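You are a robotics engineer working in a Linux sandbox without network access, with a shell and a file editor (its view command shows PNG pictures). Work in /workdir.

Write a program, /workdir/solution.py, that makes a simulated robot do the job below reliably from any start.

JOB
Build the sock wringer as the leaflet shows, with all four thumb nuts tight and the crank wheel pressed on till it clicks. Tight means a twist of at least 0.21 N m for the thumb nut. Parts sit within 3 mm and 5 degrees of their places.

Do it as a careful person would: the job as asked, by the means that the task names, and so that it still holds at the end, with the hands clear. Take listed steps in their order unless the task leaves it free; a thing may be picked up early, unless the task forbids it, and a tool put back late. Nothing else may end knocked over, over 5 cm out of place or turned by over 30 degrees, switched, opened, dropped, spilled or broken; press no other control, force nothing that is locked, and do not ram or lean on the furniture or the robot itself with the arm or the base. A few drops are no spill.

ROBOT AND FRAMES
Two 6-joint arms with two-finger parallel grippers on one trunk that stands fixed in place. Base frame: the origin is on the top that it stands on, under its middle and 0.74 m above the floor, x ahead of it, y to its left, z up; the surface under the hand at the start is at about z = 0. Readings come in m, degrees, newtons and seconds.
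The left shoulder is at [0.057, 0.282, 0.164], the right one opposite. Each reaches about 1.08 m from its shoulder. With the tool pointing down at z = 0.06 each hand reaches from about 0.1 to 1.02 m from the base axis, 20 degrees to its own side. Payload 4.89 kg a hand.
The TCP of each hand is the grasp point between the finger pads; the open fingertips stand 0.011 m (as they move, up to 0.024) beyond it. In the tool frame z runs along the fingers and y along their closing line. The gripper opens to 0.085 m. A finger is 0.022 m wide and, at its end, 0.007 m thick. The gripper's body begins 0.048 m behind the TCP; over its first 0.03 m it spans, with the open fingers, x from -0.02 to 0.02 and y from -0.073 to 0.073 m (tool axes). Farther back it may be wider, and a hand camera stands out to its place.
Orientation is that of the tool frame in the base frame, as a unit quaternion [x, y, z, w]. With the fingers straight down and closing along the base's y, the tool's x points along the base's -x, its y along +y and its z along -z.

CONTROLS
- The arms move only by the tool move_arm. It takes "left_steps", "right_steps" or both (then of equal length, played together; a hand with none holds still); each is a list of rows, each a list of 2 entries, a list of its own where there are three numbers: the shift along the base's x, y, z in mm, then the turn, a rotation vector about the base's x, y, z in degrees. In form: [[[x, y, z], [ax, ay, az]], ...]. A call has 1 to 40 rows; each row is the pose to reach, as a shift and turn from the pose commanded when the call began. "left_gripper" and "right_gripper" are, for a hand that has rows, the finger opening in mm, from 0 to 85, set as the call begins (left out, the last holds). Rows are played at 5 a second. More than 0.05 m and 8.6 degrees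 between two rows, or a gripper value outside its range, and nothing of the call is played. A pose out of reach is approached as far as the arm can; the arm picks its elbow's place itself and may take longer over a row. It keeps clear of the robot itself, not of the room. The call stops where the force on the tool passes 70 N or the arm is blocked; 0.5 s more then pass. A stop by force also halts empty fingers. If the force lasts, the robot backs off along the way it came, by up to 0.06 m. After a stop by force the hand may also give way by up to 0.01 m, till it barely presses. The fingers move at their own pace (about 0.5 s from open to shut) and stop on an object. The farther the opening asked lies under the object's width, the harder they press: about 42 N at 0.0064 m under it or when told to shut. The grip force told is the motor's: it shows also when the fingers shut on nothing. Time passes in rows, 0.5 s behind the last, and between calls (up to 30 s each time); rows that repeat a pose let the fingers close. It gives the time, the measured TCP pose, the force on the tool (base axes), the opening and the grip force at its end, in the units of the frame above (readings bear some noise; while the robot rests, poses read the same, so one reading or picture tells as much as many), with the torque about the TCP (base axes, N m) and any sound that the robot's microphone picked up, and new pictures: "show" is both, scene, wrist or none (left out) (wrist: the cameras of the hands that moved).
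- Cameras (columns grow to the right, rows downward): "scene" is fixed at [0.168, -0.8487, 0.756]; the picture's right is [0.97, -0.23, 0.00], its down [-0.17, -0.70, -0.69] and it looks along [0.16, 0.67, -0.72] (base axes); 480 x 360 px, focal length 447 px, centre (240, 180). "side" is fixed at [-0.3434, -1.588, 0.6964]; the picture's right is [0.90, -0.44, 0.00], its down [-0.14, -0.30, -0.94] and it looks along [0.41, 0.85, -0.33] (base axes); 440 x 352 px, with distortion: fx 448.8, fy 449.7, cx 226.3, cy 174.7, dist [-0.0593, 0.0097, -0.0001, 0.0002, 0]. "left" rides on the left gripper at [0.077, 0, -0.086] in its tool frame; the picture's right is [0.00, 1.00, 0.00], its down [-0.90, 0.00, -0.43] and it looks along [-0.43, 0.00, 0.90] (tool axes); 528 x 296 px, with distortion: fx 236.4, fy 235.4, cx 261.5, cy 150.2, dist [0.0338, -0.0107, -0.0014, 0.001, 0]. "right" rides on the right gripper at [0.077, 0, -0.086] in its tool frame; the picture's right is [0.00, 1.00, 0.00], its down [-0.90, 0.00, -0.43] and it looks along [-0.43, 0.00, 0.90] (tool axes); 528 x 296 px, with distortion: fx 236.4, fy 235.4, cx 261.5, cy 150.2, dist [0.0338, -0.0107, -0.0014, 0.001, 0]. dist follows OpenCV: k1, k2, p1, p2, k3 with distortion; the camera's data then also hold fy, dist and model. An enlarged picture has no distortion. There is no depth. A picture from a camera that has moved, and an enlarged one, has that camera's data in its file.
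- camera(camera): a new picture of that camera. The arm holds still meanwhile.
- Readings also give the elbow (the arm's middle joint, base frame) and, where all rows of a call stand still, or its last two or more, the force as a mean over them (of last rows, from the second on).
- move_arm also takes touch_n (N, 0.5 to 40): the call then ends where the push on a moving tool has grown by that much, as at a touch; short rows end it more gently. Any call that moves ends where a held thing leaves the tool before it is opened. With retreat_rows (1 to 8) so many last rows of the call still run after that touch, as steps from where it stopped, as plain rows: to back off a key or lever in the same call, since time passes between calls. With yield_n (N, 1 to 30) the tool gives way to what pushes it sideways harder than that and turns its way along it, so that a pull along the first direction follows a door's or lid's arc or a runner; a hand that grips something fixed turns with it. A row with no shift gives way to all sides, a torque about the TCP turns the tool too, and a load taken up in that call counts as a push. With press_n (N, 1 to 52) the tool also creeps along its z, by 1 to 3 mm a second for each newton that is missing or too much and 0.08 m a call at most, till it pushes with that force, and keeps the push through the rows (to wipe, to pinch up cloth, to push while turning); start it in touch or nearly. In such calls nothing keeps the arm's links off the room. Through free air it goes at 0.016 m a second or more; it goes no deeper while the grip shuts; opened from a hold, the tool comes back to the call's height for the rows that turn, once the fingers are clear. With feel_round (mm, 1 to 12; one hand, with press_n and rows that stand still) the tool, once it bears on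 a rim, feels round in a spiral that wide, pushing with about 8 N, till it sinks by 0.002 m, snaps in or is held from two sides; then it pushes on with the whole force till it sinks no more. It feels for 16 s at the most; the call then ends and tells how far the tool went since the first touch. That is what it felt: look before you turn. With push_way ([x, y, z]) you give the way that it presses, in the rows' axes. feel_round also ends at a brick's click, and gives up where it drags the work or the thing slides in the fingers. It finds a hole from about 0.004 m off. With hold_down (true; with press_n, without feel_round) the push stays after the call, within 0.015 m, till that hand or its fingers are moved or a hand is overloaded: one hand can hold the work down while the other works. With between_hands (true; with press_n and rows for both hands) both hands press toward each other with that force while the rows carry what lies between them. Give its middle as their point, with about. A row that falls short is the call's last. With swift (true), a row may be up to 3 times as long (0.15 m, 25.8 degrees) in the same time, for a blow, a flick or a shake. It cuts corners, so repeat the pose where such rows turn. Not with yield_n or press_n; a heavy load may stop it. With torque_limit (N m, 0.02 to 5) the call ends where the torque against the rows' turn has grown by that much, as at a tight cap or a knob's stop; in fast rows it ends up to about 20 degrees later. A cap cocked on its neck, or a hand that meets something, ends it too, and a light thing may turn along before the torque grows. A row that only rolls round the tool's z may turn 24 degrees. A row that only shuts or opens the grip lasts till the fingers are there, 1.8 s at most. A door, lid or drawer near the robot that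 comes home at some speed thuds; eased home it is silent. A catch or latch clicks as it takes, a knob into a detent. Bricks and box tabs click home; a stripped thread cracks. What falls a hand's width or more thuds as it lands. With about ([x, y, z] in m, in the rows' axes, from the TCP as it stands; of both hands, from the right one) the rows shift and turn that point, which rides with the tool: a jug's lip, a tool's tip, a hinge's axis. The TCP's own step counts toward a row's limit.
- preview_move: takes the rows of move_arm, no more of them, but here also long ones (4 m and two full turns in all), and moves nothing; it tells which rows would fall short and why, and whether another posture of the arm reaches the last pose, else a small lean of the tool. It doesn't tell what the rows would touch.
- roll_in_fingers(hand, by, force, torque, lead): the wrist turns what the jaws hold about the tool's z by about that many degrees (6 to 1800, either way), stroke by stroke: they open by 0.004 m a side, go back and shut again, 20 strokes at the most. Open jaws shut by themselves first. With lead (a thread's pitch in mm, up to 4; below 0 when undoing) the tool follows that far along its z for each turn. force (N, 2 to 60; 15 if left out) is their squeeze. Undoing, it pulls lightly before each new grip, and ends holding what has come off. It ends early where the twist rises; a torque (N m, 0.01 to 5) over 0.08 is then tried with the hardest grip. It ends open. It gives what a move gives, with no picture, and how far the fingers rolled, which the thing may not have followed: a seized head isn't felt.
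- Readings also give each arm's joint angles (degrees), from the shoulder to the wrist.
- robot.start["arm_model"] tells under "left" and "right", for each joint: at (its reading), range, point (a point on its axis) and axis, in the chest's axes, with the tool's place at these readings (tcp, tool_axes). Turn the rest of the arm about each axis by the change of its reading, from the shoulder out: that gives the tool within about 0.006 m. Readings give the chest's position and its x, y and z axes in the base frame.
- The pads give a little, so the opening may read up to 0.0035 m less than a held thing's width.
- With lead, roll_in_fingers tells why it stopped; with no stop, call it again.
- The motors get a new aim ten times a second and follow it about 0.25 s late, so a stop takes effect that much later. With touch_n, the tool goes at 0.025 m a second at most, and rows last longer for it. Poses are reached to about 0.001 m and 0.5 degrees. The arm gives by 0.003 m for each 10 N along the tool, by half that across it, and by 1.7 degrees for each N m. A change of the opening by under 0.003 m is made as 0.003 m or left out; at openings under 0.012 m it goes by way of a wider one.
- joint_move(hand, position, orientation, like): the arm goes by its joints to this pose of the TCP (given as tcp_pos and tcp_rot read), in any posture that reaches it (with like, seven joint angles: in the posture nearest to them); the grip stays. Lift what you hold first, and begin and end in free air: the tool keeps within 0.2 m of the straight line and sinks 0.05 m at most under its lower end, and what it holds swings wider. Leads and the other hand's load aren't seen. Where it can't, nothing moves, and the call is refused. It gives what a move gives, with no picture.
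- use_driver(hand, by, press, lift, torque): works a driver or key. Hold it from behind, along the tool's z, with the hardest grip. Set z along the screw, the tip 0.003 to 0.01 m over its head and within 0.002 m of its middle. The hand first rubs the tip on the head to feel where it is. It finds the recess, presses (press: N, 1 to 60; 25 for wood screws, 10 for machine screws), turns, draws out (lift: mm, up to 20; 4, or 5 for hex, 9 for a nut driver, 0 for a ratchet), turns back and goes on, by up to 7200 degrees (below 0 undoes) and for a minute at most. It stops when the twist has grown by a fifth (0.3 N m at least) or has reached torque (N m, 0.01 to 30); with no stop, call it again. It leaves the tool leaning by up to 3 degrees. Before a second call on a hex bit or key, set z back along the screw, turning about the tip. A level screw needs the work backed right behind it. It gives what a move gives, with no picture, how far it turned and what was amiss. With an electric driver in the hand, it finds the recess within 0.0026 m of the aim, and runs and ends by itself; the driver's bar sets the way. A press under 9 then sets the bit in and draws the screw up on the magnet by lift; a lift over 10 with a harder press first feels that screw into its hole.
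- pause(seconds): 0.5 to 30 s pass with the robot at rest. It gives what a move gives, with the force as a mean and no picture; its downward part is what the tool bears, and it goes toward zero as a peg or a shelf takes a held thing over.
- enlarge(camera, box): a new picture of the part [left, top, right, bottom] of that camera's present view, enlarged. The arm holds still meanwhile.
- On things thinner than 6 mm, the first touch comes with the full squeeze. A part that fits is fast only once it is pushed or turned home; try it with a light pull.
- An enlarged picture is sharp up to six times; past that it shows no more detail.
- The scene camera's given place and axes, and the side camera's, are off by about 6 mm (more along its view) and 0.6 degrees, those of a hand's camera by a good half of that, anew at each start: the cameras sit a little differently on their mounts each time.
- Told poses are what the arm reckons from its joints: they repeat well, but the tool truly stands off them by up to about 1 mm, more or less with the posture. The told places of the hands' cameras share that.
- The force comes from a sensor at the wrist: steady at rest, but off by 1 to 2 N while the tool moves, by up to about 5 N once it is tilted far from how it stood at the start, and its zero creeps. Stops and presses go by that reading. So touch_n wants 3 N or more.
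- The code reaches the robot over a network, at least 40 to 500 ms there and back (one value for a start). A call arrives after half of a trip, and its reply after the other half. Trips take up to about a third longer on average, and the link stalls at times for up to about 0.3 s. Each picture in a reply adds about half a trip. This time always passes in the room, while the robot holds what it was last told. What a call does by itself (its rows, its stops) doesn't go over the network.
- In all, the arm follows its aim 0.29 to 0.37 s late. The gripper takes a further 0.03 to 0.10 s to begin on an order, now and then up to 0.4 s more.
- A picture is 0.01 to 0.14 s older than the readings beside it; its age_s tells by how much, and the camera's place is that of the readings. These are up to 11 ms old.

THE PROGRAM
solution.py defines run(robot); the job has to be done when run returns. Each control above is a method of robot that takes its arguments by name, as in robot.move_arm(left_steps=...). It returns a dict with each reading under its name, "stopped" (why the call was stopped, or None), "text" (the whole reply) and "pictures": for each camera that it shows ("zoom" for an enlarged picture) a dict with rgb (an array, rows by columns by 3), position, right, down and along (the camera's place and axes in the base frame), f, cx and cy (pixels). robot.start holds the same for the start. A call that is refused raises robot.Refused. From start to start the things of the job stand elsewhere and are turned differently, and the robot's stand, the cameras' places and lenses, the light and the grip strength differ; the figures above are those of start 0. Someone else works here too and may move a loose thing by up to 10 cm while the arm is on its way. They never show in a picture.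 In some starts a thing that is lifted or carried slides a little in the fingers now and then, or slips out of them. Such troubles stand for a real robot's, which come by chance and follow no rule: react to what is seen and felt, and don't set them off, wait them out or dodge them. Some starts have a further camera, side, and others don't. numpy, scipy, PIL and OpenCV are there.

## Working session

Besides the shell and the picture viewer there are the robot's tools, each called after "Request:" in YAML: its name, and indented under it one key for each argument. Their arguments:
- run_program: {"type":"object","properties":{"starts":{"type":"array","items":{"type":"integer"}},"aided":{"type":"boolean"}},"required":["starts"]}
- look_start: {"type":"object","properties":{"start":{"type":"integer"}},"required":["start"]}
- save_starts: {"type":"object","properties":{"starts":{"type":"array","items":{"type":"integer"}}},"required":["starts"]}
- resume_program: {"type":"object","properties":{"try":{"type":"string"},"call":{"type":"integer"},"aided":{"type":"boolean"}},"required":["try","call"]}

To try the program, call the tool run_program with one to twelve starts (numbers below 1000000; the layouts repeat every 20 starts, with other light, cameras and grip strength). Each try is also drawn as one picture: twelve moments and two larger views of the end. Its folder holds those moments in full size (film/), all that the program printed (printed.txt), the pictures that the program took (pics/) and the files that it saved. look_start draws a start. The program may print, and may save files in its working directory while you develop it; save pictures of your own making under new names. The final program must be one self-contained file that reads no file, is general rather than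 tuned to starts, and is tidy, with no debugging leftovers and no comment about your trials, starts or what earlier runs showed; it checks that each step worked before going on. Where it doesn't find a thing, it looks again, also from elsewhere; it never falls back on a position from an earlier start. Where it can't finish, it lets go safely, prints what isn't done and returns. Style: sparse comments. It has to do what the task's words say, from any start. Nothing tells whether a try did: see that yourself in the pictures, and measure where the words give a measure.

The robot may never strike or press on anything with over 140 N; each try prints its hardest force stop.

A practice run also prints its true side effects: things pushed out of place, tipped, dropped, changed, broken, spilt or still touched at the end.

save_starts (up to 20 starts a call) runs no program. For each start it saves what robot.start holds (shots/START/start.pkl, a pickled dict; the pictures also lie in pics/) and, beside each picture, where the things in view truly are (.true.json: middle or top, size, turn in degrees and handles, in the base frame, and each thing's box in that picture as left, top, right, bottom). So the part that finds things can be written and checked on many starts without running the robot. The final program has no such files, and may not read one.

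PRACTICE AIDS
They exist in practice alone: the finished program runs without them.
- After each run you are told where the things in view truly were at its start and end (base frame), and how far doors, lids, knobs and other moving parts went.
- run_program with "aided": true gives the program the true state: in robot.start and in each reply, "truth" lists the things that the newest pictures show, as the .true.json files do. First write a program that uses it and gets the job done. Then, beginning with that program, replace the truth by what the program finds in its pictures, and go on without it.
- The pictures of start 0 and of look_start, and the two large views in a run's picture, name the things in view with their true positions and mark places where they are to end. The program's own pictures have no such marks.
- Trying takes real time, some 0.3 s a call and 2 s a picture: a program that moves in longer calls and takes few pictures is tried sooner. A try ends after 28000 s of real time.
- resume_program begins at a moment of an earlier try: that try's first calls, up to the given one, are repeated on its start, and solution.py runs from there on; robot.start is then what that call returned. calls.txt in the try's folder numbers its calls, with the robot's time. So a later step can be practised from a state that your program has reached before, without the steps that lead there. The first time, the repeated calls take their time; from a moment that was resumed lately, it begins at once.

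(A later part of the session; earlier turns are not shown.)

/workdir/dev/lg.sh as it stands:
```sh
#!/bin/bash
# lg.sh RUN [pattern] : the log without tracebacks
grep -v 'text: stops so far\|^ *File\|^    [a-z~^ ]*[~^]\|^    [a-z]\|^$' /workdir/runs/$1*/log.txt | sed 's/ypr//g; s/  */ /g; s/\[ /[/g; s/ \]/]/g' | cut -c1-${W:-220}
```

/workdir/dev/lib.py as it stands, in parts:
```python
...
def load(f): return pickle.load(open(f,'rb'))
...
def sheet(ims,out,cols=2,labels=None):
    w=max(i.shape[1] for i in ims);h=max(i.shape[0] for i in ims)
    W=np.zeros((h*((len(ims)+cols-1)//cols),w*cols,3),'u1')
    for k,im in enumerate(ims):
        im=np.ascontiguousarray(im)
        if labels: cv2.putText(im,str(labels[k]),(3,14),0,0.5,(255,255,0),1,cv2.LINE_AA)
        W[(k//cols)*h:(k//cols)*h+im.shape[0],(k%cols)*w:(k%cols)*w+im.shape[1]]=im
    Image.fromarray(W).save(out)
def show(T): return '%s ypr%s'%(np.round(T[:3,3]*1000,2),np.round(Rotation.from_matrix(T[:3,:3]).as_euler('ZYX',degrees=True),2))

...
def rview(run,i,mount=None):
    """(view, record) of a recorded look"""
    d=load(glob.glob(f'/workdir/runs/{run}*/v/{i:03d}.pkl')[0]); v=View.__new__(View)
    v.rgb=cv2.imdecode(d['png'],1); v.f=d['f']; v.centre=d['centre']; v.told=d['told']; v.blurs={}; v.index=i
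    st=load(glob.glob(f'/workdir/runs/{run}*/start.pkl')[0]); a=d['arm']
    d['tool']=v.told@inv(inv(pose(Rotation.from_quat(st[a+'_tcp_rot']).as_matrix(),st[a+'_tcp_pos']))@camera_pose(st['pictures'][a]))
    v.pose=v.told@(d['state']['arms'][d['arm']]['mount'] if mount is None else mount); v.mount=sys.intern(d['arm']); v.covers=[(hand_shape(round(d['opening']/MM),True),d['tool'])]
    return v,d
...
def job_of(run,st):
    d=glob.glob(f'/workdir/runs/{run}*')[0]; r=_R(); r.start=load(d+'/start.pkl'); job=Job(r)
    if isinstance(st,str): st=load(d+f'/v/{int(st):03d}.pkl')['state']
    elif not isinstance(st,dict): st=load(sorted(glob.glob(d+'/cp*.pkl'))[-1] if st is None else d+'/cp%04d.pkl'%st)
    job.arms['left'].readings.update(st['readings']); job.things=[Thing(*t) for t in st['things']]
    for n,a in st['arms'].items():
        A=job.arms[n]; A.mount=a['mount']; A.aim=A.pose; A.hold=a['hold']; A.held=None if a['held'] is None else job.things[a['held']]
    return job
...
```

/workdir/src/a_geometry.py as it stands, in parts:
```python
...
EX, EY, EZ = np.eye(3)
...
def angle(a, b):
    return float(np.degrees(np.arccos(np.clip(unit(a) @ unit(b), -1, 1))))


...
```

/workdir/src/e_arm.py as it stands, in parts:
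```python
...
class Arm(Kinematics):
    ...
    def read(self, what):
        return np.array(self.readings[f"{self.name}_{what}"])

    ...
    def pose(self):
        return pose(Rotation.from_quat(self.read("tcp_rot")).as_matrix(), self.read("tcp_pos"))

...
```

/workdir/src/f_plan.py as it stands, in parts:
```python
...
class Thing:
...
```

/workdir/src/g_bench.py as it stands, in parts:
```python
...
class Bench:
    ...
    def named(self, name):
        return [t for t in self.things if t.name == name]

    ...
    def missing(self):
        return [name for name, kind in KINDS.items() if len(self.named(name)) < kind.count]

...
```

Request:
run_program:
  starts: [60,63,65,67]

```text
start 60: the program ran to its end; ended at 2989 s after 2124 calls; force stops 1, the hardest at 70 N; side effects: none; picture: runs/034_start60/film.png
truly, at the start (base frame, m): wringer base middle [0.34, -0.141, 0.069], turned -83.0 degrees; bearing block middle [0.411, 0.268, 0.027], turned 64.0 degrees; rubber spring middle [0.31, 0.208, 0.016], turned 0.0 degrees; bearing block middle [0.445, 0.182, 0.027], turned -90.0 degrees; rubber spring middle [0.305, 0.116, 0.016], turned 79.0 degrees; bearing block middle [0.425, 0.131, 0.027], turned 120.0 degrees; rubber spring middle [0.382, 0.192, 0.016], turned 9.0 degrees; bearing block middle [0.445, 0.074, 0.027], turned -90.0 degrees; rubber spring middle [0.48, 0.279, 0.016], turned -107.0 degrees; keeper plate middle [0.332, 0.282, 0.013], turned -2.0 degrees; keeper plate middle [0.345, 0.095, 0.013], turned 0.0 degrees; lower roller middle [0.222, -0.425, 0.026], turned 180.0 degrees; drive roller middle [0.29, -0.433, 0.026], turned 180.0 degrees; top bridge middle [0.378, -0.425, 0.019], turned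 -90.0 degrees; drip tray middle [0.477, -0.385, 0.013], turned -90.0 degrees; thumb nut middle [0.223, 0.245, 0.016], turned -90.0 degrees
truly, at the end (base frame, m): wringer base middle [0.322, -0.198, 0.072], turned -83.0 degrees; bearing block middle [0.332, -0.277, 0.077], turned -83.0 degrees; rubber spring middle [0.284, -0.121, 0.109], turned -28.0 degrees; bearing block middle [0.313, -0.119, 0.072], turned -83.0 degrees; rubber spring middle [0.361, -0.272, 0.113], turned 59.0 degrees; bearing block middle [0.332, -0.279, 0.04], turned 97.0 degrees; rubber spring middle [0.341, -0.114, 0.109], turned -58.0 degrees; bearing block middle [0.313, -0.12, 0.035], turned -83.0 degrees; rubber spring middle [0.303, -0.28, 0.113], turned -136.0 degrees; keeper plate middle [0.332, -0.277, 0.1], turned -83.0 degrees; keeper plate middle [0.313, -0.118, 0.096], turned -83.0 degrees; lower roller middle [0.322, -0.198, 0.049], turned 4.0 degrees; drive roller middle [0.323, -0.205, 0.086], turned -1.0 degrees; top bridge middle [0.323, -0.197, 0.13], turned -83.0 degrees; drip tray middle [0.322, -0.198, 0.024], turned -83.0 degrees; thumb nut middle [0.341, -0.113, 0.134], turned -105.0 degrees
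346 s: the part slipped out of the fingers
925 s: the part slipped out of the fingers
1416 s: the part slipped out of the fingers
1665 s: the nut did not run down its thread
1726 s: the part slipped out of the fingers
1786 s: the part slipped out of the fingers
1846 s: the part slipped out of the fingers
2038 s: the nut is not where it was
2108 s: the part slipped out of the fingers
2147 s: the nut is not where it was
2194 s: the nut is not where it was
2464 s: no way to take the nut was found
2725 s: no way to take the nut was found
2920 s: the nut is not where it was
2989 s: the nut is not where it was
ABORT
calls 2124 sim 2989 real 6768 cpu 607

start 63: the program ran to its end; ended at 2902 s after 1492 calls; force stops 0; side effects: none; picture: runs/034_start63/film.png
truly, at the start (base frame, m): wringer base middle [0.38, -0.153, 0.069], turned 118.0 degrees; bearing block middle [0.486, 0.26, 0.027], turned -170.0 degrees; rubber spring middle [0.45, 0.016, 0.008], turned 176.0 degrees; bearing block middle [0.445, 0.182, 0.027], turned -90.0 degrees; rubber spring middle [0.282, 0.235, 0.016], turned -112.0 degrees; bearing block middle [0.445, 0.128, 0.027], turned -90.0 degrees; rubber spring middle [0.417, 0.031, 0.016], turned 101.0 degrees; bearing block middle [0.445, 0.074, 0.027], turned -90.0 degrees; rubber spring middle [0.383, 0.294, 0.008], turned 176.0 degrees; keeper plate middle [0.357, 0.19, 0.013], turned 18.0 degrees; keeper plate middle [0.345, 0.095, 0.013], turned 0.0 degrees; lower roller middle [0.222, -0.425, 0.026], turned 180.0 degrees; drive roller middle [0.29, -0.433, 0.026], turned 180.0 degrees; top bridge middle [0.378, -0.425, 0.019], turned -90.0 degrees; drip tray middle [0.477, -0.385, 0.013], turned -90.0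 degrees; thumb nut middle [0.223, 0.245, 0.016], turned -90.0 degrees
truly, at the end (base frame, m): wringer base middle [0.294, -0.07, 0.074], turned 113.0 degrees; bearing block middle [0.327, -0.143, 0.073], turned -67.0 degrees; rubber spring middle [0.3, -0.156, 0.109], turned 0.0 degrees; bearing block middle [0.263, 0.006, 0.041], turned -66.0 degrees; rubber spring middle [0.29, 0.014, 0.115], turned -150.0 degrees; bearing block middle [0.263, 0.004, 0.078], turned -67.0 degrees; rubber spring middle [0.236, -0.009, 0.114], turned 41.0 degrees; bearing block middle [0.326, -0.141, 0.036], turned -67.0 degrees; rubber spring middle [0.353, -0.133, 0.11], turned 87.0 degrees; keeper plate middle [0.327, -0.144, 0.096], turned -67.0 degrees; keeper plate middle [0.263, 0.003, 0.102], turned -65.0 degrees; lower roller middle [0.295, -0.07, 0.05], turned 26.0 degrees; drive roller middle [0.3, -0.079, 0.087], turned 23.0 degrees; top bridge middle [0.294, -0.071, 0.131], turned -67.0 degrees; drip tray middle [0.295, -0.069, 0.025], turned -67.0 degrees; thumb nut middle [0.289, 0.013, 0.141], turned 122.0 degrees
726 s: the part slipped out of the fingers
1173 s: the part slipped out of the fingers
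1445 s: the part slipped out of the fingers
2007 s: the nut did not run down its thread
2099 s: the part slipped out of the fingers
2180 s: the part slipped out of the fingers
2262 s: the part slipped out of the fingers
2340 s: the part slipped out of the fingers
2421 s: the part slipped out of the fingers
2503 s: the part slipped out of the fingers
2580 s: the part slipped out of the fingers
2659 s: the part slipped out of the fingers
2738 s: the part slipped out of the fingers
2819 s: the part slipped out of the fingers
2897 s: the part slipped out of the fingers
ABORT
calls 1492 sim 2901 real 6142 cpu 522

start 65: the program ran to its end; ended at 2156 s after 1382 calls; force stops 0; side effects: none; picture: runs/034_start65/film.png
truly, at the start (base frame, m): wringer base middle [0.345, -0.13, 0.069], turned -90.0 degrees; bearing block middle [0.445, 0.236, 0.027], turned -90.0 degrees; rubber spring middle [0.325, 0.161, 0.016], turned -154.0 degrees; bearing block middle [0.396, 0.18, 0.027], turned -96.0 degrees; rubber spring middle [0.362, 0.221, 0.016], turned -149.0 degrees; bearing block middle [0.443, 0.117, 0.027], turned 77.0 degrees; rubber spring middle [0.325, 0.213, 0.016], turned -85.0 degrees; bearing block middle [0.469, 0.031, 0.027], turned -132.0 degrees; rubber spring middle [0.273, 0.236, 0.016], turned -104.0 degrees; keeper plate middle [0.395, 0.286, 0.012], turned 115.0 degrees; keeper plate middle [0.345, 0.095, 0.013], turned 0.0 degrees; lower roller middle [0.222, -0.425, 0.026], turned 180.0 degrees; drive roller middle [0.29, -0.433, 0.026], turned 180.0 degrees; top bridge middle [0.378, -0.425, 0.019], turned -90.0 degrees; drip tray middle [0.477, -0.385, 0.013], turned -90.0 degrees; thumb nut middle [0.049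, 0.215, 0.008], turned 7.0 degrees
truly, at the end (base frame, m): wringer base middle [0.342, -0.256, 0.074], turned -105.0 degrees; bearing block middle [0.362, -0.18, 0.035], turned -105.0 degrees; rubber spring middle [0.335, -0.169, 0.109], turned 129.0 degrees; bearing block middle [0.362, -0.178, 0.072], turned -104.0 degrees; rubber spring middle [0.39, -0.184, 0.109], turned 136.0 degrees; bearing block middle [0.322, -0.333, 0.079], turned 75.0 degrees; rubber spring middle [0.35, -0.339, 0.116], turned -129.0 degrees; bearing block middle [0.321, -0.335, 0.042], turned -105.0 degrees; rubber spring middle [0.293, -0.324, 0.116], turned -124.0 degrees; keeper plate middle [0.321, -0.332, 0.103], turned 75.0 degrees; keeper plate middle [0.363, -0.178, 0.096], turned -105.0 degrees; lower roller middle [0.342, -0.256, 0.05], turned -165.0 degrees; drive roller middle [0.344, -0.248, 0.087], turned 177.0 degrees; top bridge middle [0.342, -0.254, 0.131], turned -105.0 degrees; drip tray middle [0.341, -0.257, 0.025], turned -105.0 degrees; thumb nut middle [0.049, 0.215, 0.008], turned 7.0 degrees
499 s: the plate was not gripped
561 s: the part slipped out of the fingers
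1323 s: the nut is not where it was
1551 s: the nut did not run down its thread
1614 s: the part slipped out of the fingers
1672 s: the part slipped out of the fingers
1728 s: the part slipped out of the fingers
1785 s: the part slipped out of the fingers
1842 s: the part slipped out of the fingers
1898 s: the part slipped out of the fingers
1966 s: the part slipped out of the fingers
2024 s: no way to take the nut was found
2056 s: no way to take the nut was found
2104 s: the base is not where it was
2156 s: the base is not where it was
ABORT
calls 1382 sim 2156 real 5211 cpu 477

start 67: the program ran to its end; ended at 1889 s after 988 calls; force stops 0; side effects: none; picture: runs/034_start67/film.png
truly, at the start (base frame, m): wringer base middle [0.394, -0.117, 0.069], turned -116.0 degrees; bearing block middle [0.492, 0.253, 0.027], turned 74.0 degrees; rubber spring middle [0.279, 0.242, 0.016], turned -90.0 degrees; bearing block middle [0.41, 0.192, 0.027], turned 86.0 degrees; rubber spring middle [0.279, 0.184, 0.016], turned -90.0 degrees; bearing block middle [0.417, 0.131, 0.027], turned -71.0 degrees; rubber spring middle [0.423, 0.25, 0.016], turned -101.0 degrees; bearing block middle [0.445, 0.074, 0.027], turned -90.0 degrees; rubber spring middle [0.402, 0.041, 0.016], turned -161.0 degrees; keeper plate middle [0.252, 0.29, 0.01], turned 78.0 degrees; keeper plate middle [0.345, 0.095, 0.013], turned 0.0 degrees; lower roller middle [0.222, -0.425, 0.026], turned 180.0 degrees; drive roller middle [0.29, -0.433, 0.026], turned 180.0 degrees; top bridge middle [0.378, -0.425, 0.019], turned -90.0 degrees; drip tray middle [0.477, -0.385, 0.013], turned -90.0 degrees; thumb nut middle [0.234, 0.232, 0.016], turned 103.0 degrees
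truly, at the end (base frame, m): wringer base middle [0.393, -0.116, 0.069], turned -116.0 degrees; bearing block middle [0.427, -0.044, 0.034], turned 65.0 degrees; rubber spring middle [0.384, -0.201, 0.108], turned -126.0 degrees; bearing block middle [0.359, -0.189, 0.034], turned 64.0 degrees; rubber spring middle [0.454, -0.056, 0.108], turned -114.0 degrees; bearing block middle [0.358, -0.188, 0.071], turned -116.0 degrees; rubber spring middle [0.401, -0.032, 0.108], turned 177.0 degrees; bearing block middle [0.427, -0.044, 0.071], turned -116.0 degrees; rubber spring middle [0.332, -0.176, 0.108], turned 158.0 degrees; keeper plate middle [0.358, -0.189, 0.095], turned -116.0 degrees; keeper plate middle [0.428, -0.045, 0.095], turned -115.0 degrees; lower roller middle [0.393, -0.116, 0.046], turned 155.0 degrees; drive roller middle [0.397, -0.109, 0.083], turned 154.0 degrees; top bridge middle [0.393, -0.116, 0.127], turned 64.0 degrees; drip tray middle [0.393, -0.117, 0.021], turned -116.0 degrees; thumb nut middle [0.454, -0.057, 0.133], turned 43.0 degrees
104 s: the part slipped out of the fingers
163 s: the tray slipped out of the fingers
777 s: the part slipped out of the fingers
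1317 s: the part slipped out of the fingers
1783 s: no way to take the nut was found
1818 s: no way to take the nut was found
1853 s: no way to take the nut was found
1888 s: no way to take the nut was found
ABORT
calls 988 sim 1888 real 4801 cpu 262
```

```bash
cd /workdir && W=210 dev/lg.sh 034_start65 | awk '$2>1330 && $2<1680' | grep -v 'fit \|refine\|detect\|locate\|checkpoint' | head -70
```

```text
 717 1336.3 examine .
 742 1357.8 advance nut ..
 742 1357.8 choose -> [nut[231.4 263.1 15.5] [0. 0. 0.], Move(left w28 o40 rel40 drop0 cost1.39 final lean0 at [374.5 -210. 133.5] [0.5 -0. 0.])] 4.6s
 742 1357.8 approach nut[231.4 263.1 15.5] [0. 0. 0.] Move(left w28 o40 rel40 drop0 cost1.39 final lean0 at [374.5 -210. 133.5] [0.5 -0. 0.]) ..
 748 1371.2 inspect -> True 0.3s
 748 1371.2 choose -> [nut[231. 262.7 15.5] [-0. 0. -0.], Move(left w28 o40 rel40 drop0 cost1.39 final lean0 at [374.5 -210. 133.5] [0.5 -0. 0.])] 2.6s
 749 1371.2 preview left hand would fall short: row 4 (row 4: the arm would meet the robot's body; short by 0.011 m and 0.0 degrees; no clear posture reaches the last pose from here; it does with the tool turne
 749 1371.2 choose -> [nut[231. 262.7 15.5] [-0. 0. -0.], Move(left w28 o40 rel40 drop0 cost1.44 final lean0 at [374.5 -210. 133.5] [0.5 -0. 0.])] 2.7s
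 750 1371.2 preview left hand would fall short: row 4 (row 4: the arm would meet the robot's body; short by 0.011 m and 0.0 degrees; no clear posture reaches the last pose from here; it does with the tool turne
 750 1371.2 choose -> [nut[231. 262.7 15.5] [-0. 0. -0.], Move(left w28 o40 rel40 drop0 cost1.47 final lean0 at [374.5 -210. 133.5] [-74.5 -0. 0.])] 2.8s
 753 1384.3 inspect -> True 4.8s
 753 1384.3 choose -> [nut[231. 262.7 15.5] [0. 0. 0.], Move(left w28 o40 rel40 drop0 cost1.47 final lean0 at [374.5 -210. 133.5] [-74.5 -0. 0.])] 2.7s
 754 1384.3 preview left hand would fall short: row 4 (row 4: the arm would meet the robot's body; short by 0.011 m and 0.0 degrees; no clear posture reaches the last pose from here; it does with the tool turne
 754 1384.3 choose -> [nut[231. 262.7 15.5] [0. 0. 0.], Move(left w28 o40 rel40 drop0 cost1.50 final lean0 at [374.5 -210. 133.5] [15.5 -0. -0.])] 3.1s
 757 1400.2 inspect -> True 6.4s
 757 1400.2 choose -> [nut[231. 262.8 15.5] [0. 0. 0.], Move(left w28 o40 rel40 drop0 cost1.50 final lean0 at [374.5 -210. 133.5] [15.5 -0. -0.])] 2.9s
 758 1400.2 preview left hand would fall short: row 4 (row 4: the arm would meet the robot's body; short by 0.011 m and 0.0 degrees; no clear posture reaches the last pose from here; it does with the tool turne
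 758 1400.2 choose -> [nut[231. 262.8 15.5] [0. 0. 0.], Move(left w28 o40 rel40 drop0 cost1.53 final lean0 at [374.5 -210. 133.5] [-89.5 0. 0.])] 3.2s
 761 1418.5 inspect -> True 7.5s
 761 1418.5 choose -> [nut[231. 262.8 15.5] [0. 0. 0.], Move(left w28 o40 rel40 drop0 cost1.53 final lean0 at [374.5 -210. 133.5] [-89.5 0. 0.])] 3.0s
 762 1418.5 preview left hand would fall short: row 4 (row 4: the arm would meet the robot's body; short by 0.011 m and 0.0 degrees; no clear posture reaches the last pose from here; it does with the tool turne
 762 1418.5 choose -> [nut[231. 262.8 15.5] [0. 0. 0.], Move(left w28 o40 rel40 drop0 cost1.56 final lean0 at [374.5 -210. 133.5] [30.5 -0. -0.])] 3.0s
 762 1418.5 advance nut ..
 762 1418.5 choose -> [nut[231. 262.8 15.5] [0. 0. 0.], Move(left w28 o40 rel40 drop0 cost1.56 final lean0 at [374.5 -210. 133.5] [30.5 -0. -0.])] 4.9s
 762 1418.5 approach nut[231. 262.8 15.5] [0. 0. 0.] Move(left w28 o40 rel40 drop0 cost1.56 final lean0 at [374.5 -210. 133.5] [30.5 -0. -0.]) ..
 763 1441.3 > move_arm left 21 {'left_gripper': 40.0} p [164.7 261.8 161.9] F [0.6, -0.2, -0.4] M [0.0, 0.11, -0.01] o 0.0403 0.0 | 
 763 1441.3 text: left hand out of reach, approached as far as the arm can: row 17 (row 17: the arm would meet the robot's body; short by 0.005 m and 7.0 degrees)
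 763 1441.3 !! travel left [151. 262.8 166.] [90. 0. 180.] a pose was out of reach
 769 1447.4 inspect -> True 3.6s
 769 1447.4 choose -> [nut[230.5 262.7 15.5] [-0. -0. 0.], Move(left w28 o40 rel40 drop0 cost1.57 final lean15 at [374.5 -210. 133.5] [-29.5 -0. 0.])] 2.9s
 772 1458.3 inspect -> True 4.8s
 772 1458.3 choose -> [nut[230.6 262.7 15.5] [0. -0. 0.], Move(left w28 o40 rel40 drop0 cost1.57 final lean15 at [374.5 -210. 133.5] [-29.5 -0. 0.])] 3.0s
 773 1458.3 approach -> Move(left w28 o40 rel40 drop0 cost1.57 final lean15 at [374.5 -210. 133.5] [-29.5 -0. 0.]) 14.5s
 773 1458.3 take nut[230.6 262.7 15.5] [0. -0. 0.] Move(left w28 o40 rel40 drop0 cost1.57 final lean15 at [374.5 -210. 133.5] [-29.5 -0. 0.])
 776 1472.6 > move_arm left 12 {'touch_n': 7} p [236.4 261.3 39.5] F [0.9, 0.0, 0.3] M [-0.02, 0.15, 0.01] o 0.04 0.0 | 
 777 1474.1 > move_arm left 3 {'left_gripper': 19.6} p [236.3 261.3 39.5] F [0.9, -0.4, 0.7] M [0.04, 0.16, 0.0] o 0.0276 45.4 | 
 778 1476.2 put Move(left w28 o40 rel40 drop0 cost1.57 final lean15 at [374.5 -210. 133.5] [-29.5 -0. 0.])
 781 1482.2 hold d[0.13 -0.07 -0.17] r[0.06 -0.23 -0.04]
 788 1487.3 screw Move(left w28 o40 rel40 drop0 cost1.57 final lean15 at [373.9 -209.8 133.5] [-29.6 0. 0.])
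 789 1491.1 > move_arm left 16 {'touch_n': 4} p [377.9 -213.8 163.5] F [0.3, 0.1, 0.3] M [-0.06, 0.08, 0.02] o 0.0276 45.1 | row 16 (left): TOUCH
 790 1495.2 > move_arm left 3 {'press_n': 5, 'push_way': [-0.0, -0.0, -1.0], 'feel_round': 3} p [378. -213.9 163.4] F [0.2, 0.6, 0.5] M [-0.02, 0.06, 0.01] o 0.0276 44.5 | row 3 (left): it sank and bears again,
 790 1495.2 text: the left tool went since the first touch: [0.0001, -0.0002, -0.0001]
 791 1514.8 > roll_in_fingers left 0 {'hand': 'left', 'by': 1800, 'force': 15, 'torque': 0.3, 'lead': 1} p [377.9 -219.7 171.2] F [0.6, -0.1, 0.0] M [-0.03, 0.12, 0.03] o 0.0 27.6 | the grip shut on nothing
 791 1514.8 text: fingers rolled: 107.0 / strokes: 2
 794 1520.3 > roll_in_fingers left 0 {'hand': 'left', 'by': 1800, 'force': 15, 'torque': 0.3, 'lead': 1} p [369.9 -221.1 172.3] F [0.3, 0.4, -0.6] M [-0.12, 0.08, 0.01] o 0.0 27.6 | the jaws are shut, and hold 
 794 1520.3 text: fingers rolled: 0.0 / strokes: 0
 797 1525.4 > roll_in_fingers left 0 {'hand': 'left', 'by': 1800, 'force': 15, 'torque': 0.3, 'lead': 1} p [369. -221.7 171.8] F [0.4, 0.8, -0.3] M [-0.14, 0.11, 0.01] o 0.0 27.5 | the jaws are shut, and hold n
 797 1525.4 text: fingers rolled: 0.0 / strokes: 0
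 800 1530.6 > roll_in_fingers left 0 {'hand': 'left', 'by': 1800, 'force': 15, 'torque': 0.3, 'lead': 1} p [368.3 -221.8 171.7] F [0.2, 0.6, -0.2] M [-0.1, 0.07, 0.0] o 0.0 27.1 | the jaws are shut, and hold no
 800 1530.6 text: fingers rolled: 0.0 / strokes: 0
 803 1535.7 > roll_in_fingers left 0 {'hand': 'left', 'by': 1800, 'force': 15, 'torque': 0.3, 'lead': 1} p [367.9 -222. 171.7] F [0.3, 0.7, -0.3] M [-0.1, 0.1, 0.0] o 0.0 26.8 | the jaws are shut, and hold noth
 803 1535.7 text: fingers rolled: 0.0 / strokes: 0
 806 1540.9 > roll_in_fingers left 0 {'hand': 'left', 'by': 1800, 'force': 15, 'torque': 0.3, 'lead': 1} p [366.8 -221.7 171.5] F [0.2, 0.9, -0.1] M [-0.12, 0.1, 0.01] o 0.0 27.3 | the jaws are shut, and hold n
 806 1540.9 text: fingers rolled: 0.0 / strokes: 0
 809 1546.0 > roll_in_fingers left 0 {'hand': 'left', 'by': 1800, 'force': 15, 'torque': 0.3, 'lead': 1} p [366.3 -221.8 171.5] F [0.2, 0.3, -0.4] M [-0.06, 0.06, 0.02] o 0.0 27.3 | the jaws are shut, and hold 
 809 1546.0 text: fingers rolled: 0.0 / strokes: 0
 812 1550.7 > move_arm left 11 {'touch_n': 8} p [370.1 -217.6 172.5] F [0.9, 0.8, 0.0] M [-0.06, 0.1, 0.02] o 0.0 27.4 | row 5 (left): TOUCH
 812 1550.7 !! screw Failure the nut did not run down its thread
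 812 1550.7 !! put Failure the nut did not run down its thread
 812 1550.7 !! advance Failure the nut did not run down its thread
 812 1550.7 recover
 812 1550.7 put_back left
 824 1565.5 examine .
 848 1581.7 advance nut ..
 848 1581.7 choose -> [nut[371.6 -209.9 138.7] [0. 1. 0.], Move(right w28 o40 rel40 drop0 cost0.19 final lean0 at [372. -210. 133.4] [-45.3 0. 0.])] 0.2s
 848 1581.7 approach nut[371.6 -209.9 138.7] [0. 1. 0.] Move(right w28 o40 rel40 drop0 cost0.19 final lean0 at [372. -210. 133.4] [-45.3 0. 0.]) ..
 859 1601.2 inspect -> True 0.4s
 859 1601.2 choose -> [nut[371.2 -210.2 139.4] [0. 0.2 -1.9], Move(right w28 o40 rel40 drop0 cost0.26 final lean0 at [372. -210. 133.4] [-60.3 0. 0.])] 0.2s
 860 1601.2 approach -> Move(right w28 o40 rel40 drop0 cost0.26 final lean0 at [372. -210. 133.4] [-60.3 0. 0.]) 0.9s
 860 1601.2 take nut[371.2 -210.2 139.4] [0. 0.2 -1.9] Move(right w28 o40 rel40 drop0 cost0.26 final lean0 at [372. -210. 133.4] [-60.3 0. 0.])
```

```bash
cd /workdir && W=200 dev/lg.sh 034_start65 | awk '$2>1601 && $2<1620' | grep -v 'fit \|refine\|detect\|locate\|checkpoint' | head -12; for r in 60 63 67; do echo "== $r"; W=250 dev/lg.sh 034_start$r | grep 'screw \|roll_in\|fingers rolled' | grep -v 'jaws are shut\|rolled: 0.0' | sed "s/{'hand.*'lead': 1}//; s/roll_in_fingers/roll/" | head -26; done
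```

```text
 859 1601.2 inspect -> True 0.4s
 859 1601.2 choose -> [nut[371.2 -210.2 139.4] [0. 0.2 -1.9], Move(right w28 o40 rel40 drop0 cost0.26 final lean0 at [372. -210. 133.4] [-60.3 0. 0.])] 0.2s
 860 1601.2 approach -> Move(right w28 o40 rel40 drop0 cost0.26 final lean0 at [372. -210. 133.4] [-60.3 0. 0.]) 0.9s
 860 1601.2 take nut[371.2 -210.2 139.4] [0. 0.2 -1.9] Move(right w28 o40 rel40 drop0 cost0.26 final lean0 at [372. -210. 133.4] [-60.3 0. 0.])
 864 1609.8 > move_arm right 12 {'touch_n': 7} p [371.4 -209.2 160.] F [-0.6, -0.8, 0.0] M [0.11, -0.11, -0.02] o 0.0403 0.0 | 
 865 1611.9 > move_arm right 3 {'right_gripper': 19.6} p [371.4 -209. 160.2] F [-0.6, -0.8, 0.8] M [0.13, -0.12, -0.02] o 0.0276 45.1 | 
 866 1613.5 > move_arm right 7 {} p [371.7 -208.3 227.4] F [-0.4, -0.6, -0.5] M [0.09, -0.07, -0.02] o 0.02 0.0 | row 6 (right): the held thing left the tool (M)
 866 1613.5 !! take Failure the part slipped out of the fingers
 866 1613.5 !! advance Failure the part slipped out of the fingers
 866 1613.5 recover
 866 1613.5 put_back right
== 60
 691 1000.6 screw Move(left w28 o40 rel40 drop0 cost0.19 final lean0 at [301.2 -66.2 133.5] [-52.8 0. 0.])
 694 1072.6 > roll left 0  p [300.7 -65.9 156.1] F [-1.3, 0.6, 0.8] M [-0.11, -0.2, -0.03] o 0.0415 0.1 | 
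 694 1072.6 text: fingers rolled: 1050.0 / strokes: 7
 696 1136.9 > roll left 0  p [300.2 -65.4 154.7] F [-0.5, 0.1, 0.9] M [-0.02, -0.09, -0.03] o 0.0415 0.0 | 
 696 1136.9 text: fingers rolled: 900.0 / strokes: 6
 698 1173.3 > roll left 0  p [300.9 -65.8 153.8] F [-0.5, -0.6, 0.7] M [0.06, -0.1, -0.05] o 0.0412 0.0 | the twist at the wrist rose to the torque asked for
 698 1173.3 text: fingers rolled: 225.0 / strokes: 4
 698 1173.3 screw -> True 0.6s
 725 1211.5 screw Move(left w28 o40 rel40 drop0 cost0.55 final lean0 at [358.8 -59.1 133.5] [7.1 0. 0.])
 728 1284.4 > roll left 0  p [357.9 -58.5 159.1] F [-0.4, -0.4, 0.1] M [0.02, -0.08, -0.03] o 0.0412 0.0 | 
 728 1284.4 text: fingers rolled: 1060.0 / strokes: 7
 731 1349.3 > roll left 0  p [358.1 -58.5 157.7] F [-0.5, -0.1, 0.6] M [-0.02, -0.09, -0.04] o 0.0412 0.1 | 
 731 1349.3 text: fingers rolled: 900.0 / strokes: 6
 733 1384.6 > roll left 0  p [357.8 -58. 155.8] F [-0.1, -0.1, 0.8] M [-0.02, -0.01, -0.04] o 0.0412 0.0 | the twist at the wrist rose to the torque asked for
 733 1384.6 text: fingers rolled: 200.0 / strokes: 4
 733 1384.6 screw -> True 0.4s
 839 1579.7 screw Move(right w28 o40 rel40 drop0 cost1.25 final lean15 at [321.2 -223.7 133.5] [-22.6 0. 0.])
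 842 1608.4 > roll right 0  p [329.9 -218.7 171.9] F [0.5, -0.8, 0.0] M [0.11, 0.12, -0.07] o 0.0 36.5 | the grip shut on nothing
 842 1608.4 text: fingers rolled: 104.0 / strokes: 2
 851 1643.7 > roll right 0  p [322.9 -227. 173.8] F [0.0, -0.2, -1.1] M [0.06, 0.07, -0.05] o 0.0 40.1 | the grip shut on nothing
 851 1643.7 text: fingers rolled: 120.0 / strokes: 2
 860 1658.6 > roll right 0  p [326.3 -221.1 172.5] F [1.6, 0.5, 2.1] M [0.07, 0.04, -0.06] o 0.0 39.9 | the force on the tool passed its limit at 70 N (the readings are fr
 863 1664.8 !! screw Failure the nut did not run down its thread
== 63
 865 1713.2 screw Move(left w28 o40 rel40 drop0 cost0.82 final lean0 at [368.6 -68.3 133.5] [-121.6 0. 0.])
 868 1786.6 > roll left 0  p [367.3 -68.4 159.5] F [-1.3, 0.4, 0.7] M [-0.06, -0.17, -0.02] o 0.0412 0.1 | 
 868 1786.6 text: fingers rolled: 1050.0 / strokes: 7
 870 1850.1 > roll left 0  p [366.9 -68.4 156.7] F [-1.3, 0.4, 0.7] M [-0.05, -0.18, -0.01] o 0.0412 0.1 | 
 870 1850.1 text: fingers rolled: 900.0 / strokes: 6
 872 1885.8 > roll left 0  p [367.6 -68.7 157.] F [-1.0, 0.0, 0.7] M [-0.02, -0.14, 0.0] o 0.0412 0.0 | the twist at the wrist rose to the torque asked for
 872 1885.8 text: fingers rolled: 202.0 / strokes: 4
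 872 1885.8 screw -> True 0.6s
 893 1932.7 screw Move(left w28 o40 rel40 drop0 cost1.10 final lean15 at [317.4 -95.8 133.5] [-46.6 0. 0.])
 896 1962.8 > roll left 0  p [316.2 -109.6 170.5] F [-0.7, 0.6, 1.8] M [-0.16, -0.11, 0.01] o 0.0 31.3 | the grip shut on nothing
 896 1962.8 text: fingers rolled: 97.0 / strokes: 2
 917 2007.4 !! screw Failure the nut did not run down its thread
== 67
 762 1109.3 screw Move(left w28 o40 rel40 drop0 cost0.18 final lean0 at [402.9 -31.3 133.5] [-40.6 0. 0.])
 765 1181.9 > roll left 0  p [403.3 -32.1 157.5] F [0.3, 0.0, 0.6] M [0.01, 0.02, 0.02] o 0.0418 0.1 | 
 765 1181.9 text: fingers rolled: 1050.0 / strokes: 7
 768 1247.9 > roll left 0  p [401.9 -31.2 156.2] F [0.3, -0.2, 0.5] M [0.03, 0.0, 0.02] o 0.0418 0.0 | 
 768 1247.9 text: fingers rolled: 900.0 / strokes: 6
 770 1284.0 > roll left 0  p [402. -31.5 154.] F [0.1, -0.7, 0.8] M [0.1, -0.01, 0.03] o 0.0425 0.0 | the twist at the wrist rose to the torque asked for
 770 1284.0 text: fingers rolled: 227.0 / strokes: 4
 770 1284.0 screw -> True 0.6s
 843 1390.4 screw Move(left w28 o40 rel40 drop0 cost0.42 final lean0 at [454.2 -56. 133.3] [-25.4 0. 0.])
 846 1463.4 > roll left 0  p [453.9 -56.4 157.7] F [0.1, -0.3, 1.0] M [0.05, -0.02, 0.03] o 0.0415 0.1 | 
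 846 1463.4 text: fingers rolled: 1050.0 / strokes: 7
 848 1526.6 > roll left 0  p [455. -56.2 155.5] F [0.0, -0.5, 0.6] M [0.07, -0.03, 0.01] o 0.0415 0.0 | 
 848 1526.6 text: fingers rolled: 900.0 / strokes: 6
 850 1563.6 > roll left 0  p [454.3 -56.2 154.8] F [-0.5, -0.1, 0.7] M [0.02, -0.11, 0.02] o 0.0418 0.1 | the twist at the wrist rose to the torque asked for
 850 1563.6 text: fingers rolled: 232.0 / strokes: 4
 850 1563.6 screw -> True 0.4s
 875 1603.2 screw Move(left w28 o40 rel40 drop0 cost1.04 final lean0 at [333.6 -175.2 133.5] [4.6 0. 0.])
 878 1676.2 > roll left 0  p [332.3 -175.9 157.5] F [-0.1, -1.0, 0.6] M [0.15, -0.03, 0.01] o 0.0412 0.0 | 
 878 1676.2 text: fingers rolled: 1050.0 / strokes: 7
 881 1741.1 > roll left 0  p [333.6 -176. 154.6] F [-0.2, -0.6, 0.5] M [0.07, -0.06, 0.02] o 0.0412 0.1 | 
 881 1741.1 text: fingers rolled: 900.0 / strokes: 6
 884 1779.0 > roll left 0  p [333.6 -175.6 153.] F [-0.2, -0.2, 1.1] M [0.03, -0.06, 0.02] o 0.0412 0.1 | the twist at the wrist rose to the torque asked for
 884 1779.0 text: fingers rolled: 227.0 / strokes: 4
 884 1779.0 screw -> True 0.4s
```

```bash
cd /workdir && for r in 60 63 65 67; do python3 - <<EOF
exec(open('dev/lib.py').read())
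cps=sorted(glob.glob('runs/034_start$r/cp*.pkl'))
job=job_of('034_start$r',int(cps[0][-8:-4])); print($r,'shoulder',job.arms['left'].shoulder,'missing',job.missing())
for t in job.named('nut'): print('   ',show(t.pose),'tilt %.0f'%angle(t.pose[:3,2],EZ))
EOF
done; W=190 dev/lg.sh 034_start67 | awk '$2>1779' | grep -v 'fit \|refine\|detect\|checkpoint' | head -12;  W=190 dev/lg.sh 034_start65 | awk '$2>1230 && $2<1330' | grep -v 'detect\|checkpoint' | head -30
```

```text
60 shoulder [0.0599 0.42   0.164 ] missing []
    [394.62  19.88  10.12] ypr[-90.44  34.7    0.  ] tilt 35
    [223.   124.91  15.5 ] ypr[ 0. -0. -0.] tilt 0
    [158.9 284.3   7.5] ypr[-0.  0. -0.] tilt 0
    [223.27 245.05  15.5 ] ypr[ 0. -0.  0.] tilt 0
63 shoulder [0.06   0.4197 0.1639] missing []
    [223.71 245.45  15.5 ] ypr[-0.  0. -0.] tilt 0
    [171.43 223.57   7.5 ] ypr[ 0. -0. -0.] tilt 0
    [139.39 281.58   7.5 ] ypr[ 0.  0. -0.] tilt 0
    [281.77 286.95  11.47] ypr[90.82 44.18  0.  ] tilt 44
65 shoulder [0.06   0.4199 0.1638] missing []
    [223.44  65.4   15.5 ] ypr[0. 0. 0.] tilt 0
    [223.51 125.26  15.5 ] ypr[-0.  0. -0.] tilt 0
    [ 46.35 216.69  10.19] ypr[-17.07  36.42   0.  ] tilt 36
    [231.56 263.09  15.5 ] ypr[0. 0. 0.] tilt 0
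67 shoulder [0.06   0.4199 0.164 ] missing []
    [222.82 185.62  15.5 ] ypr[ 0.  0. -0.] tilt 0
    [222.99  65.64  15.5 ] ypr[ 0.  0. -0.] tilt 0
    [233.65 232.78  15.5 ] ypr[-0.  0. -0.] tilt 0
    [ 39.45 134.34   7.5 ] ypr[-0. -0. -0.] tilt 0
 885 1780.4 > move_arm left 3 {'left_gripper': 40.0} p [333.6 -175.6 153.] F [-0.4, -0.4, 0.9] M [0.06, -0.09, 0.04] o 0.0412 0.0 | 
 886 1782.8 advance nut ..
 886 1782.8 choose -> .. 0.8s
 886 1782.8 !! advance Failure no way to take the nut was found
 886 1782.8 recover
 895 1793.8 examine .
 920 1817.8 advance nut ..
 920 1817.8 choose -> .. 0.8s
 920 1817.8 !! advance Failure no way to take the nut was found
 920 1817.8 recover
 929 1828.8 examine .
 954 1852.9 advance nut ..
 693 1258.5 > roll_in_fingers left 0 {'hand': 'left', 'by': 1800, 'force': 15, 'torque': 0.3, 'lead': 1} p [373.2 -49.5 154.5] F [0.2, 0.2, 0.0] M [-0.07, 0.08, -0.01] o 0.0421 0.1 | 
 693 1258.5 text: fingers rolled: 900.0 / strokes: 6
 695 1294.1 > roll_in_fingers left 0 {'hand': 'left', 'by': 1800, 'force': 15, 'torque': 0.3, 'lead': 1} p [373.2 -49.4 154.1] F [-0.1, -0.1, 0.1] M [-0.02, 0.0, -0.03] o 0.0421 0.0 | the tw
 695 1294.1 text: fingers rolled: 203.0 / strokes: 4
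 695 1294.1 screw -> True 0.3s
 697 1297.7 advance nut ..
 697 1297.7 choose -> [nut[231.6 263.1 15.5] [0. 0. 0.], Move(left w28 o40 rel40 drop0 cost1.39 final lean0 at [373.6 -210.5 133.5] [0.1 0. 0.])] 5.2s
 697 1297.7 approach nut[231.6 263.1 15.5] [0. 0. 0.] Move(left w28 o40 rel40 drop0 cost1.39 final lean0 at [373.6 -210.5 133.5] [0.1 0. 0.]) ..
 703 1309.8 refine inspect nut [106, 107] Fit(0.72/0.91 n167 [230.6 262.8 15.4] [-0.2 1.6 1.1]) d[-0.91 -0.28 -0.1] r[1.1 1.58 -0.24]
 703 1309.8 inspect -> True 0.4s
 703 1309.8 choose -> [nut[230.8 262.7 15.5] [-0. 0. 0.], Move(left w28 o40 rel40 drop0 cost1.40 final lean0 at [373.6 -210.5 133.5] [0.1 0. 0.])] 2.6s
 704 1309.8 preview left hand would fall short: row 4 (row 4: the arm would meet the robot's body; short by 0.011 m and 0.0 degrees; no clear posture reaches the last pose from here; it does
 704 1309.8 choose -> [nut[230.8 262.7 15.5] [-0. 0. 0.], Move(left w28 o40 rel40 drop0 cost1.45 final lean0 at [373.6 -210.5 133.5] [0.1 0. 0.])] 2.8s
 705 1309.8 preview left hand would fall short: row 4 (row 4: the arm would meet the robot's body; short by 0.011 m and 0.0 degrees; no clear posture reaches the last pose from here; it does
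 705 1309.8 choose -> [nut[230.8 262.7 15.5] [-0. 0. 0.], Move(left w28 o40 rel40 drop0 cost1.48 final lean0 at [373.6 -210.5 133.5] [-74.9 0. 0.])] 2.8s
 708 1323.0 refine inspect nut [106, 107, 108] Fit(0.61/0.93 n248 [230.7 262.9 15.6] [0.3 0.9 1.1]) d[-0.14 0.17 0.11] r[1.06 0.91 0.29]
 708 1323.0 locate nut [106, 107, 108] 4.7s Fit(0.61/0.92 n249 [230.7 262.9 15.5] [-20.3 1.5 0.7])
 708 1323.0 inspect -> False 5.1s
 708 1323.0 !! approach Failure the nut is not where it was
 708 1323.0 !! advance Failure the nut is not where it was
 708 1323.0 recover
```

```bash
cd /workdir && python3 - <<'EOF'
import pickle,glob,json,numpy as np
rows={}
for f in glob.glob('shots/*/start.pkl')+glob.glob('runs/*/start.pkl'):
    s=int(f.split('/')[1].split('start')[-1]); d=pickle.load(open(f,'rb'))
    rows[s]=np.array(d['chest position'])+d['arm_model']['left']['point'][0]
for L in range(20): print(L,[(s,int(round(rows[s][1]*1000))) for s in sorted(rows) if s%20==L])
EOF
ls shots/1000 shots/1000/pics | head -30; python3 -c "
import json,glob
for s in (0,1000,1020,1040):
    for f in glob.glob(f'/workdir/shots/{s}/pics/*scene.true.json'):
        d=json.load(open(f)); d=d if isinstance(d,list) else d.get('things',d)
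        print(s,[(t['name'],t.get('middle')) for t in d if t['name'] in('wringer base','thumb nut','lower roller')])
"
```

```text
0 [(0, 420), (60, 420), (1000, 420), (1020, 420), (1040, 420)]
1 [(1, 420), (41, 420), (1001, 420), (1021, 420), (1041, 420)]
2 [(2, 420), (22, 420), (42, 420), (1002, 420), (1022, 420), (1042, 420)]
3 [(3, 420), (63, 420), (1003, 420), (1023, 420), (1043, 420)]
4 [(4, 420), (44, 420), (1004, 420), (1024, 420), (1044, 420)]
5 [(5, 420), (65, 420), (1005, 420), (1025, 420), (1045, 420)]
6 [(6, 420), (46, 420), (1006, 420), (1026, 420), (1046, 420)]
7 [(7, 420), (67, 420), (1007, 420), (1027, 420), (1047, 420)]
8 [(8, 420), (1008, 420), (1028, 420), (1048, 420)]
9 [(9, 420), (49, 420), (1009, 420), (1029, 420), (1049, 420)]
10 [(10, 420), (1010, 420), (1030, 420), (1050, 420)]
11 [(11, 420), (31, 420), (1011, 420), (1031, 420), (1051, 420)]
12 [(12, 420), (1012, 420), (1032, 420), (1052, 420)]
13 [(13, 420), (53, 420), (1013, 420), (1033, 420), (1053, 420)]
14 [(14, 420), (1014, 420), (1034, 420), (1054, 420)]
15 [(15, 420), (35, 420), (55, 420), (1015, 420), (1035, 420), (1055, 420)]
16 [(16, 420), (1016, 420), (1036, 420), (1056, 420)]
17 [(17, 420), (57, 420), (1017, 420), (1037, 420), (1057, 420)]
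18 [(18, 420), (38, 420), (1018, 420), (1038, 420), (1058, 420)]
19 [(19, 420), (1019, 420), (1039, 420), (1059, 420)]
shots/1000:
pics
start.pkl

shots/1000/pics:
000_left.json
000_left.png
000_left.true.json
000_right.json
000_right.png
000_right.true.json
000_scene.json
000_scene.png
000_scene.true.json
000_side.json
000_side.png
000_side.true.json
0 [('wringer base', None), ('lower roller', None), ('thumb nut', None)]
1000 [('wringer base', None), ('lower roller', None), ('thumb nut', None)]
1020 [('wringer base', None), ('lower roller', None), ('thumb nut', None)]
1040 [('wringer base', None), ('lower roller', None), ('thumb nut', None)]
```

```bash
cd /workdir && cat > dev/t59.py <<'EOF'
exec(open('/workdir/dev/lib.py').read())
job=job_of('034_start67',None)
for s in range(20):
    job.things=[Thing(n,T) for n,T in load(f'data/scene{s}.pkl')]
    print(s,job.missing(),' '.join('(%.0f,%.0f,%.0f t%.0f)'%(*t.pose[:3,3]*1000,angle(t.pose[:3,2],EZ)) for t in job.named('nut') if not (abs(t.pose[0,3]-.223)<.004 and t.pose[2,3]>.012)),'| springs',' '.join('(%.0f,%.0f)'%(*t.pose[:2,3]*1000,) for t in job.named('spring') if t.pose[0,3]<.25))
EOF
python3 dev/t59.py; python3 - <<'EOF'
exec(open('/workdir/dev/lib.py').read())
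a=np.asarray(load('/workdir/runs/034_start67/start.pkl')['pictures']['scene']['rgb']); b=np.asarray(load('/workdir/runs/034_start65/start.pkl')['pictures']['scene']['rgb'])
v=rview('034_start67',7)[0]; w=rview('034_start65',7)[0]
sheet([cv2.resize(a,None,fx=1.5,fy=1.5),cv2.resize(b,None,fx=1.5,fy=1.5)]+[cv2.resize(x.rgb,(720,420),interpolation=cv2.INTER_AREA) for x in (v,w)],'/workdir/pics/a.png',2)
EOF
```

```text
0 [] (158,284,7 t0) (395,20,9 t33) | springs 
1 ['leaflet'] (48,135,10 t35) (223,130,12 t2) (339,196,12 t2) | springs 
2 [] (223,174,6 t0) (224,234,9 t1) (222,283,11 t25) | springs 
3 ['leaflet'] (140,279,15 t1) (171,225,18 t24) (281,287,12 t42) | springs 
4 ['leaflet', 'crank'] (223,166,10 t1) (223,228,10 t0) (185,357,12 t38) (223,289,9 t2) | springs (246,357)
5 ['leaflet', 'crank', 'plate'] (49,216,10 t35) (227,65,15 t2) (234,264,14 t2) | springs 
6 ['leaflet'] (123,280,10 t1) (227,177,17 t2) | springs 
7 ['leaflet'] (217,190,17 t1) (234,234,18 t25) (50,139,11 t40) | springs 
8 ['leaflet'] (156,292,9 t2) (209,185,11 t2) (210,123,11 t2) (242,291,12 t28) | springs 
9 [] (186,376,11 t45) (368,119,14 t40) (221,286,10 t26) (220,223,12 t0) | springs 
10 ['leaflet'] (166,275,7 t2) (299,256,14 t2) (228,187,20 t20) (228,281,14 t6) | springs 
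11 ['leaflet'] (160,274,9 t1) (210,261,15 t1) (274,275,15 t1) | springs 
12 ['nut'] (222,337,10 t4) (223,215,12 t9) | springs (235,439)
13 ['leaflet'] (157,265,9 t1) | springs 
14 ['leaflet'] (61,263,7 t2) (239,372,8 t0) (228,231,5 t5) (227,169,6 t3) | springs 
15 ['block'] (66,253,7 t1) (390,68,11 t1) | springs (203,291)
16 ['leaflet'] (77,257,7 t2) | springs 
17 ['leaflet', 'nut']  | springs 
18 ['leaflet', 'crank'] (48,213,10 t34) (141,287,9 t1) | springs 
19 ['crank'] (167,369,8 t1) | springs 
```

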